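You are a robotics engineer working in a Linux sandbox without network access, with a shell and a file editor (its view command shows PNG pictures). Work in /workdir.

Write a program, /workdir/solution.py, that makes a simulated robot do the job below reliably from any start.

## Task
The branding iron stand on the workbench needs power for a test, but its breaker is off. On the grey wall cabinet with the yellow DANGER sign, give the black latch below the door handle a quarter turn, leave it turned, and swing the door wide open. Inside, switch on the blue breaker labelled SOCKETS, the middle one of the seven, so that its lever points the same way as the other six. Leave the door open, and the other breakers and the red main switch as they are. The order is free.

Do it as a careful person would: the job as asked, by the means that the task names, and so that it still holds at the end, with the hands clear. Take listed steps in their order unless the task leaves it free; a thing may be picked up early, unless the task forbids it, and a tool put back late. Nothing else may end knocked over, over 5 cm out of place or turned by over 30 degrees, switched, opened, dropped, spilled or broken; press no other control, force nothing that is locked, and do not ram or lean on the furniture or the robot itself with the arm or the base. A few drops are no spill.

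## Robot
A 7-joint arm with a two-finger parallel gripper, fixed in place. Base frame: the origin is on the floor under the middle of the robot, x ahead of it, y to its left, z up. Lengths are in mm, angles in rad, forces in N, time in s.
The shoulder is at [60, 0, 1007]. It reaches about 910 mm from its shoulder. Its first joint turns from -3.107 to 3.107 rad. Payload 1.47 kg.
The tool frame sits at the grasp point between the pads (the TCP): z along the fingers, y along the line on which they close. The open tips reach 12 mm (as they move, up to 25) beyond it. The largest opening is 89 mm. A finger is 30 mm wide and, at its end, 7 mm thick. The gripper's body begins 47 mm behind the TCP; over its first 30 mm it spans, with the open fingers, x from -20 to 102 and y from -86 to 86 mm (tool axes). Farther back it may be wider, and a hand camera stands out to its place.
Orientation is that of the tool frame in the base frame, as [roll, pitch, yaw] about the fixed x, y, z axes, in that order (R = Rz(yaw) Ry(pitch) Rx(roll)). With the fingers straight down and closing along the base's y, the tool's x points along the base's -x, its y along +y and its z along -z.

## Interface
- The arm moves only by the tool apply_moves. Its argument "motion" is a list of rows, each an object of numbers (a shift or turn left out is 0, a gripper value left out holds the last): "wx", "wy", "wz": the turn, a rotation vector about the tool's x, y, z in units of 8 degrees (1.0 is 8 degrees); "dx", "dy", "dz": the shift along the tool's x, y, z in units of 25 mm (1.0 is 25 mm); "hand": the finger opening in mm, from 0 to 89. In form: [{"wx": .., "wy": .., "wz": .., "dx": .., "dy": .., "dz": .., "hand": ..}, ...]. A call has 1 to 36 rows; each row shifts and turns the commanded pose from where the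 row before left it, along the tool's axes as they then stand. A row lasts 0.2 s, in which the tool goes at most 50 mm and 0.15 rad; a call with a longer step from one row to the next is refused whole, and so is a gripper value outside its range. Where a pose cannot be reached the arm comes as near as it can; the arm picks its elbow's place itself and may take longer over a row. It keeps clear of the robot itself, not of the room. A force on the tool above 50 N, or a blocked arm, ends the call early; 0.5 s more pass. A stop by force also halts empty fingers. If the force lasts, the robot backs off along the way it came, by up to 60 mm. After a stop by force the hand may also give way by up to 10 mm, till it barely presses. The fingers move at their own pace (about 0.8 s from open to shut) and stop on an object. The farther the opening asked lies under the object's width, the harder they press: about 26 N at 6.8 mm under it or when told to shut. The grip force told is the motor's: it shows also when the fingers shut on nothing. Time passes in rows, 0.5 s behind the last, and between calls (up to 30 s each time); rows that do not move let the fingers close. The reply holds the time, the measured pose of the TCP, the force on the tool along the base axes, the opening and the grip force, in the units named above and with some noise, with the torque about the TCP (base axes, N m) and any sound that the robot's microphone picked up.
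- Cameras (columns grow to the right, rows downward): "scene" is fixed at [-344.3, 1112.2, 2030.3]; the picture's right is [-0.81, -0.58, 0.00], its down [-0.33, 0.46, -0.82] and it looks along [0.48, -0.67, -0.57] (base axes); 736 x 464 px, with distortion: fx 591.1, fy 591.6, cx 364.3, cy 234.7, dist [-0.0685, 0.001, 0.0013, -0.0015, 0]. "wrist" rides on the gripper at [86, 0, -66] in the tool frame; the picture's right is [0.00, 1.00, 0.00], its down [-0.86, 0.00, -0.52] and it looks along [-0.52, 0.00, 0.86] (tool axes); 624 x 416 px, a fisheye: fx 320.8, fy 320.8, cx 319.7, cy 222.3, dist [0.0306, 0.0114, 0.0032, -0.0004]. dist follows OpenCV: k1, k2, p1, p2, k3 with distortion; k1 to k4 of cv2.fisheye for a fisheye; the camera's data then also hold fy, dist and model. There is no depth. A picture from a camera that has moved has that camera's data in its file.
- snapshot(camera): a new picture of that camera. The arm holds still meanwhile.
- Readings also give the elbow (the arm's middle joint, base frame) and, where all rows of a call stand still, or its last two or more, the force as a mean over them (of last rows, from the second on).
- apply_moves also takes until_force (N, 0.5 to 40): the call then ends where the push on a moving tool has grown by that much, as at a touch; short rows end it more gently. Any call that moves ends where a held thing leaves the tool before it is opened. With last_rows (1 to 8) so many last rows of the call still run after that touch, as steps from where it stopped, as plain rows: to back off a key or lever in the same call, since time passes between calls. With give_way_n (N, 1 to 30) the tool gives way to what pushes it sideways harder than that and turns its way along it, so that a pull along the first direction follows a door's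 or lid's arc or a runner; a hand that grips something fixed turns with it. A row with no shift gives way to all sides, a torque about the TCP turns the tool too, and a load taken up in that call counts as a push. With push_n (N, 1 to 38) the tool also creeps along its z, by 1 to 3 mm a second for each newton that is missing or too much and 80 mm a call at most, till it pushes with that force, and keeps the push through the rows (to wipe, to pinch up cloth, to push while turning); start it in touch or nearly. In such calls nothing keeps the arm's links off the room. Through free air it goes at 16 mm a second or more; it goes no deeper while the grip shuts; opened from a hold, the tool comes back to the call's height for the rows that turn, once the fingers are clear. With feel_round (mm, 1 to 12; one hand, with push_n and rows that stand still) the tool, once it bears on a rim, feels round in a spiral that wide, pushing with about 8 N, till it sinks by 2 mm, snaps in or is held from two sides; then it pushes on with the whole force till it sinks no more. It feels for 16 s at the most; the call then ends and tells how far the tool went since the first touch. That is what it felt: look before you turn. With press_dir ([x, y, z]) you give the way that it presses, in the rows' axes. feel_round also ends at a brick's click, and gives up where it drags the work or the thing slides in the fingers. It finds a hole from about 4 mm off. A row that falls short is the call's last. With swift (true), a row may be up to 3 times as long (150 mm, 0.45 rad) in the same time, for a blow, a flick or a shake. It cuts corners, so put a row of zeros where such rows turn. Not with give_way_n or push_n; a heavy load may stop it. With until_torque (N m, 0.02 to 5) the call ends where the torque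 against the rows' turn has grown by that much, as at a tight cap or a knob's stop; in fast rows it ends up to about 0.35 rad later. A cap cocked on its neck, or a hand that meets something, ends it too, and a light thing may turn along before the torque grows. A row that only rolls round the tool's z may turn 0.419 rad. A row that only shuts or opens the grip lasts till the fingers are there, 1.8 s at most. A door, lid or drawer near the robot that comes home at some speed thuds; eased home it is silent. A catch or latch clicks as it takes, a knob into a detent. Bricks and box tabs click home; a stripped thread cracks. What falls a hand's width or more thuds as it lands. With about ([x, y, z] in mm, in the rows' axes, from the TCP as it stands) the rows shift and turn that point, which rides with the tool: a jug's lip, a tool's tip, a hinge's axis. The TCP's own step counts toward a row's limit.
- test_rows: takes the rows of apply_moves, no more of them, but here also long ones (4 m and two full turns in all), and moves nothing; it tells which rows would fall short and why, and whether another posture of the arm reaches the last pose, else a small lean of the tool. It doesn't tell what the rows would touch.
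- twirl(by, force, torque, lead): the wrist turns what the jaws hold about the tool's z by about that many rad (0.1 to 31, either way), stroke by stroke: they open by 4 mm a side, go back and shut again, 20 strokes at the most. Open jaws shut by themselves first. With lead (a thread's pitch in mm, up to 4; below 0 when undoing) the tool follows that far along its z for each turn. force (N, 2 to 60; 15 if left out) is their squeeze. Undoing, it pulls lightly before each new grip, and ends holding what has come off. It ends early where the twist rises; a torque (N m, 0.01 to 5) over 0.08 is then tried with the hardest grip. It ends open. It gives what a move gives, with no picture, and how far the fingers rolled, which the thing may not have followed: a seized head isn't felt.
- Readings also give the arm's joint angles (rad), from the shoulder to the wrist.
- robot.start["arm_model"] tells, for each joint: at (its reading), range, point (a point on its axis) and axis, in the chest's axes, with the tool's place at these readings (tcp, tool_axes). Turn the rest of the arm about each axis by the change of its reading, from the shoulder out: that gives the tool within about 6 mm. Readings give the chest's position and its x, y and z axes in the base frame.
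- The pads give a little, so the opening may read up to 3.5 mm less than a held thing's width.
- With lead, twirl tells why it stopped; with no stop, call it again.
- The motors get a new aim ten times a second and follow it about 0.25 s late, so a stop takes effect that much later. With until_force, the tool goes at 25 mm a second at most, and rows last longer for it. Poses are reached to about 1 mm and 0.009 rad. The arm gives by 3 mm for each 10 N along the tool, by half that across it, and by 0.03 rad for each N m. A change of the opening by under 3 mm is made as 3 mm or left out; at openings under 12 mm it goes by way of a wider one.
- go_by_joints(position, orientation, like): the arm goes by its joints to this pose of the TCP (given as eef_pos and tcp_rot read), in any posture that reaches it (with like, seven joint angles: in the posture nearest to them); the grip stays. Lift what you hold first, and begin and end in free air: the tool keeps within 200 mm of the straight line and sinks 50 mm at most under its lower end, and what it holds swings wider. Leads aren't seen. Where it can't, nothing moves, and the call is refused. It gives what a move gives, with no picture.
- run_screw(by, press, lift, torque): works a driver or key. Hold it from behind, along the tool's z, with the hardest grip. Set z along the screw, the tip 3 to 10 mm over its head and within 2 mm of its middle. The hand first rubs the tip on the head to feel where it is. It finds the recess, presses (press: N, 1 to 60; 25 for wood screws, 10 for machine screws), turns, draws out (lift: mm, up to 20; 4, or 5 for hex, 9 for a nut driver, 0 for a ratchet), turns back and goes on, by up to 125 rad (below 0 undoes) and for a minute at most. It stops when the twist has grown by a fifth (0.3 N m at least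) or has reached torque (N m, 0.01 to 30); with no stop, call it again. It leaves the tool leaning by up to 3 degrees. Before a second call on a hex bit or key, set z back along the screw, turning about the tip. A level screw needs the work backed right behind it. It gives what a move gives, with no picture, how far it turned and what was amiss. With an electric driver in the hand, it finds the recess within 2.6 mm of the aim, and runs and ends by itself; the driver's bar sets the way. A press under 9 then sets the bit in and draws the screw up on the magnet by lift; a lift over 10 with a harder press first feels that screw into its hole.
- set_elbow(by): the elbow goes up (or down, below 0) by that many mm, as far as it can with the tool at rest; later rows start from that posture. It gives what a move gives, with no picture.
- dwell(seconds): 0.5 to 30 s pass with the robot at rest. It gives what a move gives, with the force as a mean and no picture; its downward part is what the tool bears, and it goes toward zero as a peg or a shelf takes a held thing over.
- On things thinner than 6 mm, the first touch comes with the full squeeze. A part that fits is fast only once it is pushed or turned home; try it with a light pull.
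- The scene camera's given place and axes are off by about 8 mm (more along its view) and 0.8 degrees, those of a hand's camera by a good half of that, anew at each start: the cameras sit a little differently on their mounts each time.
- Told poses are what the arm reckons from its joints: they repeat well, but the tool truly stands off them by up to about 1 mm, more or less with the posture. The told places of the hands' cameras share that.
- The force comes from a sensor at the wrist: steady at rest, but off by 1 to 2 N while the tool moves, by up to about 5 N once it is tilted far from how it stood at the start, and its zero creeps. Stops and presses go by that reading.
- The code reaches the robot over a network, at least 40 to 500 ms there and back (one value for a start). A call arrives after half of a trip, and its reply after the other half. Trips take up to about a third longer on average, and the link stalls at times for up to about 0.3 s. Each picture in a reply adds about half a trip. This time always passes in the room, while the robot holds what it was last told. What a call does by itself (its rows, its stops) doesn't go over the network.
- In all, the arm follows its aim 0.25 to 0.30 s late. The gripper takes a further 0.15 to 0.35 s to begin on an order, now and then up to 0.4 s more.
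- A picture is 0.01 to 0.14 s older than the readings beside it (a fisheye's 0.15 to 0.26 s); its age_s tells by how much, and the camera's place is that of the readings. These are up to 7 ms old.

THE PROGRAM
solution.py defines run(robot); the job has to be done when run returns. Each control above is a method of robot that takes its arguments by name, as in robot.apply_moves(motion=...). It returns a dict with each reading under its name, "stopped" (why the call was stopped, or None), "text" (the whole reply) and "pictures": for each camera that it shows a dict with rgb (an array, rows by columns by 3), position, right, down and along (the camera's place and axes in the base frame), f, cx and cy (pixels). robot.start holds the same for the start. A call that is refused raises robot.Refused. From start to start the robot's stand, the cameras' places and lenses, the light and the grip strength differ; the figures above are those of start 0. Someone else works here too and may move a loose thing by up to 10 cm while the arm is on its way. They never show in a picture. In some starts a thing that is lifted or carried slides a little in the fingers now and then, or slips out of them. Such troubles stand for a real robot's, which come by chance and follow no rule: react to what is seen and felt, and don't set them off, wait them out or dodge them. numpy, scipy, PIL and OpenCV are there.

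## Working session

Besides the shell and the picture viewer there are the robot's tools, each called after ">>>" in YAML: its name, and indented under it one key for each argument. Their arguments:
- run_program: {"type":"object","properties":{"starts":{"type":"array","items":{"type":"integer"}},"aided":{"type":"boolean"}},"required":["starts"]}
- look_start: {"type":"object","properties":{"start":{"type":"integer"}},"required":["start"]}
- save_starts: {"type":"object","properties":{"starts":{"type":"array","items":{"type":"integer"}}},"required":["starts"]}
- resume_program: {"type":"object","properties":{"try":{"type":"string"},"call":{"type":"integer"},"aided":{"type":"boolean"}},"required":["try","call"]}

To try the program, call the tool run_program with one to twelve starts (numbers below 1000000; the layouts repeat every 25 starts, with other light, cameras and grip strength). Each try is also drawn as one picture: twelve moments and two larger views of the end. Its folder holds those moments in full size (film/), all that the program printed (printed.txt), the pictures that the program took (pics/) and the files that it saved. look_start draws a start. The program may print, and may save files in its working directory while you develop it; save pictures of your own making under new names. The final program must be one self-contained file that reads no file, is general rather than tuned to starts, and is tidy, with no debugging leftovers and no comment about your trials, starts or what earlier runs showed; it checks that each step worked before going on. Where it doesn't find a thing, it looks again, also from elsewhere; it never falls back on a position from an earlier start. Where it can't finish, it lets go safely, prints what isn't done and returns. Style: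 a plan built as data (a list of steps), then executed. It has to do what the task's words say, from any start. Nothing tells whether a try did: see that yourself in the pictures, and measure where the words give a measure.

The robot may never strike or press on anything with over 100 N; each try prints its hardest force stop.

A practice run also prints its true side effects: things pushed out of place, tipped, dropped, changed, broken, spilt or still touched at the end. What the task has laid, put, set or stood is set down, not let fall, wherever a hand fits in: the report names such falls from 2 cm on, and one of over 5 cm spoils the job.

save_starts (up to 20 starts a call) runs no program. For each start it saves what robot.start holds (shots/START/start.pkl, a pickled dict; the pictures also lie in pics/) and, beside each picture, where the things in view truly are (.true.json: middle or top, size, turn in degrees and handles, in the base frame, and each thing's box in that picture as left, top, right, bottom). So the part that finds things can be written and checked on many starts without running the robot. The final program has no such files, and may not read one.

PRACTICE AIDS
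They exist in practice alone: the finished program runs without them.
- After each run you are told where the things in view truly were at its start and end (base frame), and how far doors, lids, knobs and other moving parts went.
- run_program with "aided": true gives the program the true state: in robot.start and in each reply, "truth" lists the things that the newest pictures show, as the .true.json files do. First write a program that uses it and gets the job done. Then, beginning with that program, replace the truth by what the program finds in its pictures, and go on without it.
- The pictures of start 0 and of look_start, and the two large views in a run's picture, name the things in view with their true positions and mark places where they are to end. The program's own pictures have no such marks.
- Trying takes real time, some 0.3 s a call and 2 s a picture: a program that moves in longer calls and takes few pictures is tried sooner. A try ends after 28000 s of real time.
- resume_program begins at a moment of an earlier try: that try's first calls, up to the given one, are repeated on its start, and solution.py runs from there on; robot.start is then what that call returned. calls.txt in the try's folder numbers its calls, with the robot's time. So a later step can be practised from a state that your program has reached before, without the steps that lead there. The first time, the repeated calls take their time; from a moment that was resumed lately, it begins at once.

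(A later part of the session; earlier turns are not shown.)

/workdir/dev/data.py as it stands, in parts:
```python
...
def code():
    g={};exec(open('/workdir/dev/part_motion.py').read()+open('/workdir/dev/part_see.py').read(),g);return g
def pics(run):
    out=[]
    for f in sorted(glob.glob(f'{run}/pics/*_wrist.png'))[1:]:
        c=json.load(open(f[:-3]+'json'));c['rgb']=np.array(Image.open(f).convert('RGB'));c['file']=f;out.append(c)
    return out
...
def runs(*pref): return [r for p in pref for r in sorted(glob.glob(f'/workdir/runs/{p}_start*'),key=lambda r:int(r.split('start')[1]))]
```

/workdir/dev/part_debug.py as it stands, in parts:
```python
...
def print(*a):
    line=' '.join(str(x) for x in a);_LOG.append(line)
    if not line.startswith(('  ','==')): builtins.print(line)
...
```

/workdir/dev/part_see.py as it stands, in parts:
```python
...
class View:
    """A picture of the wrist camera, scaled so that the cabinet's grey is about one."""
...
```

View /tmp/m1.png

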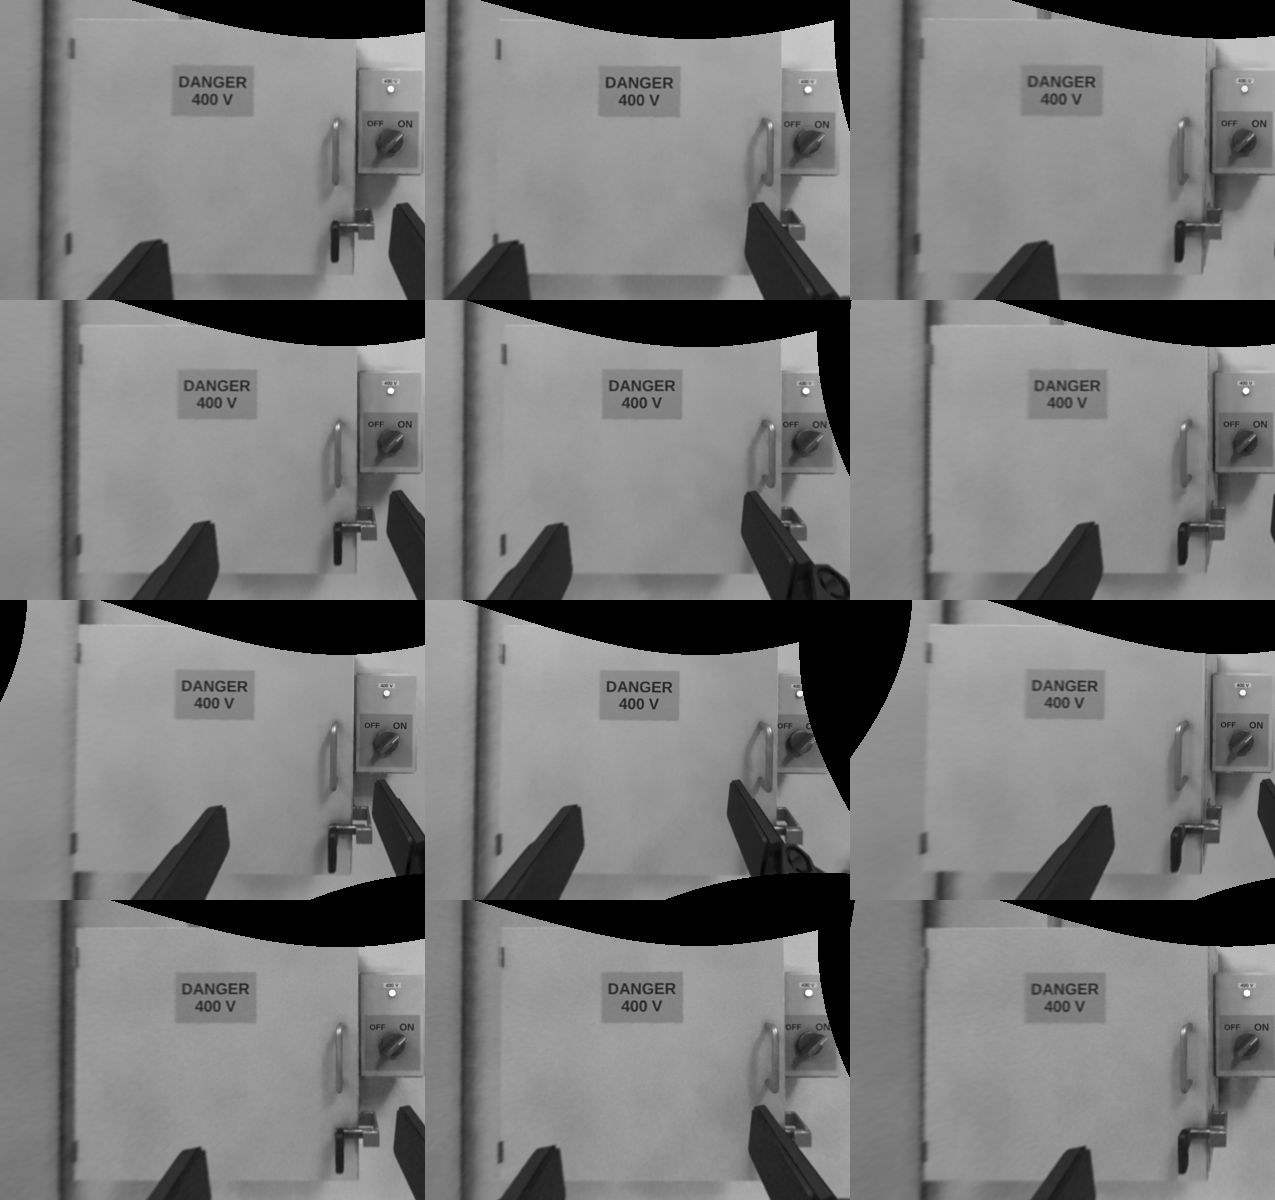

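```bash
cd /workdir/dev; cat part_motion.py; echo ------; cat part_see.py
```

```text
"""Unlatch and open the wall cabinet, then switch on its SOCKETS breaker.

Everything is found with the wrist camera and confirmed by touch.  Lengths are
in mm, forces in N, and angles in degrees, save for those of the arm's joints.
"""
from collections import namedtuple

import cv2
import numpy as np
from scipy import ndimage
from scipy.spatial.transform import Rotation

UP = np.array([0.0, 0.0, 1.0])

# The hand.
WIDE = 89            # largest opening
REACH = 25           # how far the shut fingertips stand beyond the TCP
HALF_FINGER = 15     # half of a finger's width
GIVE = 0.5           # mm by which the aim is eased for each newton of side load
GUARD = 12           # force that ends a move near the cabinet

# Arm postures that keep the elbow low on the right, away from the robot's mast.
ELBOW_UPRIGHT = (-0.49, -0.21, 0.0, 1.15, 0.0, 2.12, 0.0)
HAND_DOWN = (0.3, -0.7, -0.2, 1.8, 0.0, 1.7, 0.0)
HAND_LEVEL = (1.1, -0.79, 0.17, 2.34, 1.69, -1.22, -1.58)
HAND_FORWARD = (0.9, -0.6, 0.1, 2.4, 1.5, -1.1, -1.3)
HAND_PULLING = (0.3, -0.98, -0.1, 2.42, 0.35, 0.5, -0.45)
HAND_REACHING = (0.9, 0.0, 0.0, 1.7, 1.3, -0.4, -1.3)

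# Places close to the robot from which to search for the door: TCP and heading.
LOOKOUTS = [((330, 100, 1330), 15), ((330, 240, 1330), 15), ((330, 30, 1330), 15),
            ((300, 200, 1330), 45), ((300, 100, 1330), 45),
            ((330, 100, 1300), -10), ((330, 0, 1300), -10)]

AJAR = 22            # door angle at which the hand fits behind the door
WIDE_OPEN = 90       # least door angle that counts as wide open


class Trouble(Exception):
    """A step could not be done, or did not work."""


# ------------------------------------------------------------------ geometry

def level(heading):
    """The horizontal unit vector of a heading."""
    return np.array([np.cos(np.radians(heading)), np.sin(np.radians(heading)), 0.0])


def facing(heading, dip=0.0, roll=0.0):
    """Tool axes with the fingers along a heading and, at no roll, the camera on top."""
    ahead = np.array([[0.0, 0.0, 1.0], [0.0, -1.0, 0.0], [1.0, 0.0, 0.0]])
    return (Rotation.from_euler("ZY", [heading, dip], degrees=True).as_matrix() @ ahead
            @ Rotation.from_euler("z", roll, degrees=True).as_matrix())


class Panel:
    """An upright plane that can swing towards the robot about its origin.

    A place on it is given as (right of the origin, out of the plane, height).
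    """

    def __init__(self, origin, heading):
        self.origin = np.array([origin[0], origin[1], 0.0])
        self.heading = heading

    def axes(self, swing=0.0):
        return np.array([level(self.heading - swing - 90), -level(self.heading - swing), UP])

    def point(self, place, swing=0.0):
        return self.origin + np.asarray(place, float) @ self.axes(swing)

    def place(self, point):
        return (np.asarray(point, float) - self.origin) @ self.axes().T

    def swing(self, place, point):
        """The swing that carries a place on the panel to a point."""
        right, out, _ = self.place(point)
        return np.degrees(np.arctan2(out, right) - np.arctan2(place[1], place[0]))


# ----------------------------------------------------------------------- arm

class Arm:
    """The robot's controls in terms of poses: (position, tool axes) in the base frame."""

    def __init__(self, robot):
        self.robot = robot
        self.state = robot.start
        self.model = {key: np.array(robot.start["arm_model"][key], float)
                      for key in ("at", "range", "point", "axis", "tcp", "tool_axes")}
        self.chest = np.array(robot.start["chest position"], float)
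        self.camera_shift = np.zeros(3)

    def read(self, name):
        return np.array(self.state[name], float)

    @property
    def position(self):
        return self.read("eef_pos")

    @property
    def axes(self):
        return Rotation.from_euler("xyz", self.read("tcp_rot")).as_matrix()

    def forward(self, joints):
        """The tool's pose, and a point on and the direction of each joint's axis."""
        turn, shift, points, directions = np.eye(3), self.chest, [], []
        for angle, point, axis in zip(joints - self.model["at"], self.model["point"], self.model["axis"]):
            points.append(turn @ point + shift)
            directions.append(turn @ axis)
            turn = turn @ Rotation.from_rotvec(angle * axis / np.linalg.norm(axis)).as_matrix()
            shift = points[-1] - turn @ point
        return (turn @ self.model["tcp"] + shift, turn @ self.model["tool_axes"].T,
                np.array(points), np.array(directions))

    def inverse(self, position, axes, posture):
        """The joint angles near a posture that give a pose."""
        joints = np.array(posture, float)
        for _ in range(100):
            tcp, tool, points, directions = self.forward(joints)
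            error = np.r_[(position - tcp) / 300, Rotation.from_matrix(axes @ tool.T).as_rotvec()]
            if np.linalg.norm(error) < 1e-4:
                return joints
            jacobian = np.vstack([np.cross(directions, tcp - points).T / 300, directions.T])
            step = jacobian.T @ np.linalg.solve(jacobian @ jacobian.T + 1e-3 * np.eye(6), error)
            joints = np.clip(joints + step * min(1, 0.3 / np.abs(step).max()), *self.model["range"].T)
        raise Trouble("the place is out of the arm's reach")

    def assume(self, goal):
        """Go to a posture through free air, in hops so short that the way is known."""
        for hops in range(1, 30):
            path = np.linspace(self.read("joint angles"), goal, hops + 1)
            chain = [self.forward(joints) for joints in path]
            heights = [np.r_[tcp[2], points[3:, 2]] for tcp, _, points, _ in chain]
            if np.diff(heights, axis=0).min() > -42 and np.abs(path[1] - path[0]).max() < 0.9:
                break
        for joints, (tcp, tool, points, _) in zip(path[1:], chain[1:]):
            self.state = self.robot.go_by_joints(
                position=tcp.tolist(), like=joints.tolist(),
                orientation=Rotation.from_matrix(tool).as_euler("xyz").tolist())
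            astray = np.linalg.norm(self.forward(self.read("joint angles"))[2] - points, axis=1).max()
            if self.state["stopped"] or astray > 50:
                raise Trouble("the arm did not get into its posture")

    def travel(self, position, axes, posture):
        self.assume(self.inverse(np.asarray(position, float), axes, posture))

    def move(self, *poses, step=25.0, turn=7.0, **stops):
        """Run straight from pose to pose; True if a force or a torque ended the move."""
        position, axes, rows = self.position, self.axes, []
        for goal, goal_axes in poses:
            shift = np.asarray(goal, float) - position
            twist = Rotation.from_matrix(axes.T @ goal_axes).as_rotvec(degrees=True)
            count = int(np.ceil(max(1, np.linalg.norm(shift) / step, np.linalg.norm(twist) / turn)))
            for _ in range(count):
                values = np.r_[axes.T @ shift / 25, twist / 8] / count
                rows.append(dict(zip(("dx", "dy", "dz", "wx", "wy", "wz"), values.tolist())))
                axes = axes @ Rotation.from_rotvec(twist / count, degrees=True).as_matrix()
            position = position + shift
        for first in range(0, len(rows), 36):
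            self.state = self.robot.apply_moves(motion=rows[first:first + 36], **stops)
            if self.state["stopped"]:
                return True
        return False

    def go(self, *poses, **stops):
        """Move through free air, and make sure of having arrived."""
        goal, goal_axes = poses[-1]
        for way, slack in ((poses, 2.0), (poses[-1:], 6.0)):
            if self.move(*way, **stops):
                raise Trouble("the hand met something on its way")
            twist = Rotation.from_matrix(self.axes.T @ goal_axes).magnitude()
            if max(np.linalg.norm(self.position - goal), 100 * twist) < slack:
                return
        raise Trouble("the hand fell short of its place")

    def grip(self, opening):
        """Drive the fingers to an opening; gives the opening that they reach."""
        self.state = self.robot.apply_moves(motion=[{"hand": opening}])
        return self.state["grip_width"]

    def rest(self):
        """Stand still for a moment; gives the force on the tool."""
        self.state = self.robot.dwell(seconds=0.5)
        return self.read("force")

    def look(self):
        self.robot.dwell(seconds=0.5)
        picture = self.robot.snapshot(camera="wrist")["pictures"]["wrist"]
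        return View(picture, self.axes @ self.camera_shift)

------

# ------------------------------------------------------------------ pictures

class View:
    """A picture of the wrist camera, scaled so that the cabinet's grey is about one."""

    def __init__(self, picture, shift):
        rgb = cv2.GaussianBlur(np.asarray(picture["rgb"], np.float32), (0, 0), 0.8)
        self.rgb = rgb / np.median(rgb, axis=(0, 1))
        self.grey = self.rgb.mean(axis=2)
        self.position = np.array(picture["position"], float) + shift
        self.axes = np.array([picture["right"], picture["down"], picture["along"]], float)
        self.matrix = np.array([[picture["f"], 0, picture["cx"]],
                                [0, picture["fy"], picture["cy"]], [0, 0, 1]], float)
        self.distortion = np.array(picture["dist"], float)

    def rays(self, pixels):
        """Unit directions, in the base frame, of pixels given as (column, row)."""
        flat = cv2.fisheye.undistortPoints(np.array(pixels, float).reshape(-1, 1, 2),
                                           self.matrix, self.distortion)[:, 0]
        rays = np.c_[flat, np.ones(len(flat))] @ self.axes
        return rays / np.linalg.norm(rays, axis=1, keepdims=True)

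    def sample(self, image, points):
        """An image's values where points appear in it; NaN for those out of view."""
        local = (points.reshape(-1, 3) - self.position) @ self.axes.T
        flat = local[:, :2] / np.maximum(local[:, 2:], 1e-3)
        pixels = cv2.fisheye.distortPoints(flat[:, None], self.matrix, self.distortion)[:, 0]
        values = ndimage.map_coordinates(image, pixels.T[::-1], order=1, cval=np.nan, output=float)
        return values.reshape(points.shape[:-1])


def grid(rights, outs, heights):
    return np.stack(np.meshgrid(rights, outs, heights, indexing="ij"), axis=-1).astype(float)
```

```bash
cd /workdir/dev; cat part_job.py; echo ------; cat part_stub.py; echo ------; cat part_debug.py; echo ------; cat data.py; echo -----; cat v1.py; cat mont.py; ls /workdir /workdir/runs
```

```text
# ----------------------------------------------------------------------- job

class Job:
    """The steps of the job, and what they learn about the cabinet."""

    def __init__(self, robot):
        self.arm = Arm(robot)
        self.door = None       # Panel on the shut door's face, with its origin on the hinge
        self.sign = self.latch = self.handle = None     # places on the door
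        self.levers = None     # places of the seven levers, as behind the shut door
        self.swing = 0.0       # how far the door stands open

    def pose(self, place, yaw=0.0, dip=0.0, roll=0.0, swing=0.0):
        """The TCP at a place on the door; the yaw counts from square to the cabinet."""
        return self.door.point(place, swing), facing(self.door.heading + yaw, dip, roll)

    def look_from(self, place):
        self.arm.go(self.pose(place))
        return self.arm.look()

    def raise_hand(self):
        arm = self.arm
        arm.grip(WIDE)
        if arm.read("elbow")[1] > 50:
            arm.go(((340, -150, 1330), arm.axes))
            arm.assume(ELBOW_UPRIGHT)
        arm.travel((330, 20, 1290), facing(0, 70), HAND_DOWN)
        position, heading = LOOKOUTS[0]
        arm.travel(position, facing(heading, -10), HAND_LEVEL)

    def survey_door(self):
        views = []
        for position, heading in LOOKOUTS:
            self.arm.go((position, facing(heading, -10)))
            views.append(self.arm.look())
            found = find_door(views) if len(views) >= 3 else None
            if found:
                self.door, self.sign, self.latch = found
                return
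        raise Trouble("no door with a yellow sign and a black latch is in sight")

    def inspect_fittings(self):
        right, _, height = self.latch
        stations = [(right + side, out, height + rise) for side, out, rise in
                    ((-50, 130, 140), (50, 130, 140), (0, 130, 70),
                     (-30, 130, 100), (30, 130, 100), (0, 150, 150))]
        self.arm.travel(*self.pose(stations[0]), HAND_FORWARD)
        views = []
        for station in stations:
            views.append(self.look_from(station))
            if len(views) >= 3:
                latch = find_latch(views, self.door, self.latch)
                handle = None if latch is None else find_handle(views, self.door, latch)
                if handle is not None:
                    self.latch, self.handle = latch, handle
                    return
        raise Trouble("the latch and the handle above it can't be made out")

    def turn_latch(self):
        arm = self.arm
        ready = self.latch + (0, 55, 0)
        arm.go(self.pose(ready))
        arm.grip(0)
        if not arm.move(self.pose(self.latch + (0, 15, 0)), step=2, until_force=5):
            raise Trouble("the fingertips did not feel the latch")
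        front = self.door.place(arm.position)[1] - REACH
        print('   front', front, self.latch)
        arm.go(self.pose(ready))
        arm.grip(45)
        unloaded = arm.rest()
        arm.go(self.pose((self.latch[0], front + 5, self.latch[2])), step=5, until_force=8)
        if not 8 < arm.grip(0) < 25:
            raise Trouble("the fingers did not close on the latch")

        def roll(angle, **options):
            relief = (arm.rest() - unloaded) * GIVE
            turned = arm.axes @ Rotation.from_euler("z", angle, degrees=True).as_matrix()
            return arm.move((arm.position + relief, turned), **options)

        felt = self.door.place(arm.position)
        drag = 0
        for _ in range(5):
            if roll(-15, turn=4, until_torque=1.0):
                raise Trouble("the latch does not turn")
            drag = max(drag, abs(arm.read("ft_torque") @ arm.axes[:, 2]))
        stopped = roll(-40, turn=1.2, until_torque=drag + 0.15)
        felt[2] = self.door.place(arm.position)[2]
        print('   felt', felt, 'drag', drag, stopped)
        arm.grip(45)
        arm.go((arm.position + 38 * self.door.axes()[1], arm.axes))
        arm.go(self.pose((self.latch[0], 130, self.latch[2] + 70)))
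        arm.grip(WIDE)
        view = arm.look()

    def grasp_handle(self):
        arm = self.arm
        position, axes = self.pose(self.handle, 25, 18, swing=self.swing)
        arm.grip(36)
        arm.go((position - 6 * axes[:, 2], axes), step=5, until_force=8)
        if not 6 < arm.grip(0) < 22:
            raise Trouble("the fingers did not close on the handle")

    def pull_ajar(self):
        arm, door = self.arm, self.door
        position, axes = self.pose(self.handle, 25, 18)
        arm.travel(position - 70 * axes[:, 2], axes, HAND_PULLING)
        unloaded = arm.rest()
        self.grasp_handle()
        grasp = door.place(arm.position)
        for _ in range(15):
            if self.swing > AJAR - 0.7:
                break
            goal = min(self.swing + 3, AJAR)
            pull = door.point(grasp, goal) - door.point(grasp, self.swing)
            load = arm.read("force") - unloaded
            relief = (load - pull * (load @ pull) / (pull @ pull)) * GIVE
            if arm.move((arm.position + pull + relief, facing(door.heading + 25 + goal / 4, 18)),
                        step=4, until_force=25):
                raise Trouble("the door does not come")
            self.swing = door.swing(grasp, arm.position)
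        arm.grip(30)
        arm.go((arm.position - 38 * arm.axes[:, 2], arm.axes), until_force=GUARD)

    def push_wide(self):
        arm, door = self.arm, self.door
        radius, _, height = self.handle + (0, 0, 40)
        arm.go(self.pose((radius + 116, 55, height - 40), 45, 18, swing=self.swing), until_force=GUARD)
        arm.grip(0)
        arm.go(self.pose((radius + 126, -65, height), 100, 15, swing=self.swing),
               self.pose((radius - 24, -65, height), 100, 15, swing=self.swing), until_force=GUARD)
        unloaded = arm.rest()

        def sweep(first, last):
            return [self.pose((np.interp(swing, (AJAR, 100), (radius - 24, radius - 124)), -40, height),
                              100 + swing / 20, 15, swing=swing) for swing in np.linspace(first, last, 10)]

        if arm.move(*sweep(self.swing, WIDE_OPEN), until_force=20):
            raise Trouble("the door does not swing wide")
        drag = np.linalg.norm(arm.read("force") - unloaded)
        stopped = arm.move(*sweep(WIDE_OPEN, 118), step=1.5, until_force=drag + 4)
        self.swing = door.swing((radius - 124, -40, height), arm.position)
        print('   drag', drag, stopped, self.swing)
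        arm.go(self.pose((radius - 144, -120, height), 100, 15, swing=min(self.swing, 100)))

    def survey_breakers(self):
        middle, height = self.sign[0], self.handle[2]
        self.arm.travel(*self.pose((middle - 70, 150, height + 40), 25), HAND_REACHING)
        views = []
        for side, out, rise in ((-50, 120, 40), (50, 120, 40), (0, 50, 0)):
            views.append(self.look_from((middle + side, out, height + rise)))
        self.levers = find_levers(views, self.door)

    def flip_breaker(self):
        arm, door = self.arm, self.door
        lever = self.levers[3]
        throw = np.delete(self.levers, 3, axis=0)[:, 2].mean() - lever[2]
        axes = facing(door.heading + 15, -5)
        edge = axes @ (HALF_FINGER, 0, REACH)

        def edge_at(out, rise):
            return door.point(lever + (0, out, rise)) - edge, axes

        arm.go(edge_at(60, -27))
        arm.go(edge_at(3, -27), step=5, until_force=6)
        unloaded = arm.rest()
        for _ in range(20):
            arm.move((arm.position + 3 * UP, arm.axes), step=3)
            push = (unloaded - arm.read("force"))[2]
            rise = door.place(arm.position + edge)[2] - lever[2]
            print('   rise %.1f push %.1f' % (rise, push), arm.read('force'))
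            if push > 35 or rise > throw / 2 and push > 14:
                break
        arm.move((arm.position - 20 * UP, arm.axes))
        arm.go(edge_at(60, -10))
        self.look_from((lever[0], 50, lever[2] + 10))

    def withdraw(self):
        self.look_from((self.sign[0], 140, self.handle[2] + 40))


Step = namedtuple("Step", "what act")

PLAN = [
    Step("raise the hand to look ahead", Job.raise_hand),
    Step("find the cabinet's door", Job.survey_door),
    Step("find the latch and the handle", Job.inspect_fittings),
    Step("give the latch a quarter turn", Job.turn_latch),
    Step("pull the door ajar", Job.pull_ajar),
    Step("swing the door wide open", Job.push_wide),
    Step("find the seven breakers", Job.survey_breakers),
    Step("switch on the SOCKETS breaker", Job.flip_breaker),
    Step("draw the hand clear", Job.withdraw),
]


def run(robot):
    job = Job(robot)
    for number, step in enumerate(PLAN):
        try:
            print('==', step.what)
            step.act(job)
        except (Trouble, robot.Refused) as trouble:
            print(f"Could not {step.what}: {trouble}")
            return
------

class View:
    def __init__(self, picture, shift): pass
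TRUE={}
def find_door(views):
    d=Panel((TRUE['X'],630),0); return d,np.array([280,0,1420.]),np.array([525,41,1150.])
def find_latch(views,door,near): return np.array([525,41,1150.])
def find_handle(views,door,latch): return np.array([524,36,1300.])
def find_levers(views,door): return np.array([[70*(i+1),-76,1287 if i==3 else 1303] for i in range(7)],float)
------


# ---- development harness
import warnings, time
np.set_printoptions(precision=2,suppress=True,linewidth=200)
class Logged:
    def __init__(s,r): s.r=r; s.start=r.start; s.Refused=r.Refused
    def __getattr__(s,name):
        f=getattr(s.r,name)
        def call(**kw):
            l=f(**kw)
            if name=='apply_moves' or (name=='go_by_joints' and l['stopped']):
                R=Rotation.from_euler('xyz',l['tcp_rot']).as_matrix()
                print('  .',l['time_s'],'n',len(kw.get('motion',[])),l['eef_pos'],'z',R[:,2],'roll %.1f'%np.degrees(np.arctan2(R[2,1],R[2,0])),'F',l['force'],'T',l['ft_torque'],'w',l['grip_width'],l['grasp_force'],'q',np.round(l['joint angles'],2),(l['stopped'] or '')[:50],[x for x in l['text'].split('\n') if 'sound' in x or 'heard' in x or 'short' in x])
            if name=='snapshot': print('  . snap',[(t['name'][-13:],t.get('now')) for t in l.get('truth',[]) if t['name'][-4:] in('door','atch') or 'sock' in t['name']])
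            return l
        return call
import builtins
_LOG=[]
def print(*a):
    line=' '.join(str(x) for x in a);_LOG.append(line)
    if not line.startswith(('  ','==')): builtins.print(line)
_run=run
def run(robot):
    if 'truth' in robot.start and 'TRUE' in globals():
        TRUE['X']=[t for t in robot.start['truth'] if t['name'].endswith('door')][0]['pivot'][0]
    try: _run(Logged(robot))
    finally: open('log.txt','w').write('\n'.join(_LOG)+'\n')
------
import json,glob,re,os,numpy as np,cv2
from PIL import Image
np.set_printoptions(precision=1,suppress=True,linewidth=200)
def code():
    g={};exec(open('/workdir/dev/part_motion.py').read()+open('/workdir/dev/part_see.py').read(),g);return g
def pics(run):
    out=[]
    for f in sorted(glob.glob(f'{run}/pics/*_wrist.png'))[1:]:
        c=json.load(open(f[:-3]+'json'));c['rgb']=np.array(Image.open(f).convert('RGB'));c['file']=f;out.append(c)
    return out
def XOF(run):
    s=int(run.split('start')[1])%25
    t=json.load(open(f'/workdir/shots/{s}/pics/000_scene.true.json'));t=t if isinstance(t,list) else t['things']
    return [x for x in t if x['name'].endswith('door')][0]['pivot'][0]
def runs(*pref): return [r for p in pref for r in sorted(glob.glob(f'/workdir/runs/{p}_start*'),key=lambda r:int(r.split('start')[1]))]
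-----
from data import *
from kin import load,Rot
globals().update(code())
for s in range(25):
    st=load(s);c=st['pictures']['wrist'];R=Rot.from_euler('xyz',st['tcp_rot']).as_matrix()
    print(s,R.T@(np.array(c['position'])-st['eef_pos']),(R.T@c['along']*100),(R.T@c['right']*100),c['f'],c['cx'],c['cy'],c['model'],c['rgb'].shape)
rows=[]
for r in runs('015')[:6]:
    X=XOF(r);d=Panel((X,630),0);row=[]
    for c in pics(r)[:3]:
        v=View(c,0);P=d.point(grid(np.arange(-150,700,2),[0],np.arange(1600,1000,-2))[:,0].transpose(1,0,2))
        row.append(np.nan_to_num(v.sample(v.grey,P)))
    rows.append(np.hstack(row))
cv2.imwrite('/tmp/m1.png',np.clip(np.vstack(rows[:4])*150,0,255).astype(np.uint8))
import sys
from PIL import Image
out,cols,scale=sys.argv[1],int(sys.argv[2]),float(sys.argv[3])
ims=[Image.open(f).convert('RGB') for f in sys.argv[4:]]
ims=[i.resize((int(i.width*scale),int(i.height*scale)),Image.LANCZOS) for i in ims]
w=max(i.width for i in ims);h=max(i.height for i in ims)
W=Image.new('RGB',(w*cols,h*-(-len(ims)//cols)))
for k,i in enumerate(ims):W.paste(i,(k%cols*w,k//cols*h))
W.save(out)
/workdir:
dev
pics
runs
shots
solution.py
start0

/workdir/runs:
002_start1
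004_start1
005_start1
006_start1
007_start1
008_start1
009_start2
010_start2
011_start1
012_start1
013_start1
014_start0
014_start2
015_start0
015_start10
015_start11
015_start12
015_start18
015_start2
015_start4
015_start5
015_start6
015_start7
015_start8
015_start9
```

```bash
cd /workdir/dev; for r in 015_start0 015_start4; do ls ../runs/$r/pics/*_wrist.png | tail -n +2 | head -12; done > /tmp/l.txt; python mont.py /tmp/m1.png 3 0.75 $(head -12 /tmp/l.txt); python mont.py /tmp/m2.png 3 0.75 $(tail -12 /tmp/l.txt); cat ../runs/015_start0/pics/$(ls ../runs/015_start0/pics | grep wrist.json | sed -n 3p)
```

```text
{"position": [253.2, 217.9, 1403.6], "right": [0.2606, -0.9654, 0.001], "down": [-0.3495, -0.0954, -0.9321], "along": [0.8999, 0.2425, -0.3623], "f": 320.8, "cx": 319.7, "cy": 222.3, "fy": 320.8, "dist": [0.0306, 0.0114, 0.0032, -0.0004], "model": "fisheye", "age_s": 0.26}
```

View /tmp/m1.png

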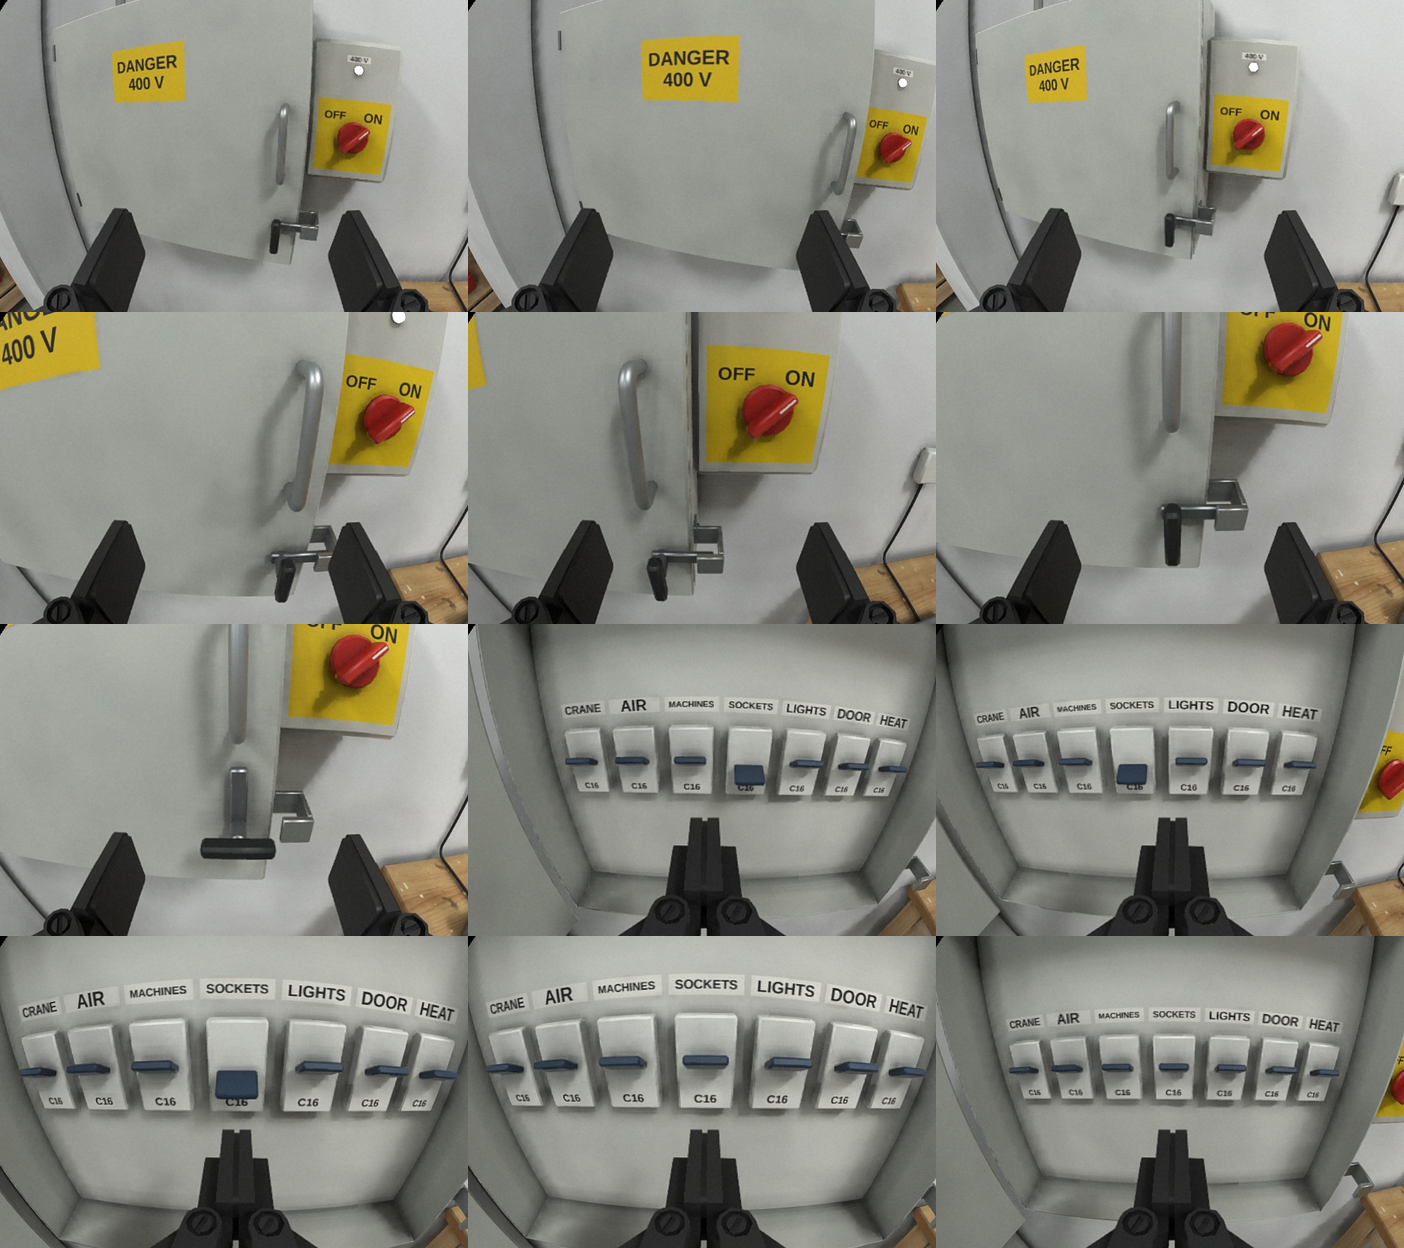

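```bash
cd /workdir/dev; cat > v2.py <<'E'
from data import *
globals().update(code())
rows=[]
for r in runs('015'):
    c=pics(r)[4];v=View(c,0)
    rgb=cv2.GaussianBlur(v.rgb,(0,0),1.2);g=rgb.mean(2)
    blue=(rgb[...,2]-rgb[...,1])/(g+0.1)
    a=c['rgb'][40:400,160:360,::-1]
    b=cv2.cvtColor(np.clip(128+blue*1000,0,255).astype(np.uint8),cv2.COLOR_GRAY2BGR)[40:400,160:360]
    rows.append(np.hstack([a,b]))
    print(r[-8:],np.median(c['rgb'],axis=(0,1)))
cv2.imwrite('/tmp/m1.png',np.vstack([np.hstack(rows[i:i+4]) for i in (0,4,8)]))
E
python v2.py
```

```text
5_start0 [140. 141. 133.]
5_start2 [150. 147. 144.]
5_start4 [143. 137. 132.]
5_start5 [140. 135. 118.]
5_start6 [131. 133. 126.]
5_start7 [149. 153. 145.]
5_start8 [122. 122. 113.]
5_start9 [126. 127. 119.]
_start10 [139. 134. 119.]
_start11 [154. 147. 136.]
_start12 [124. 127. 118.]
_start18 [120. 118. 110.]
```

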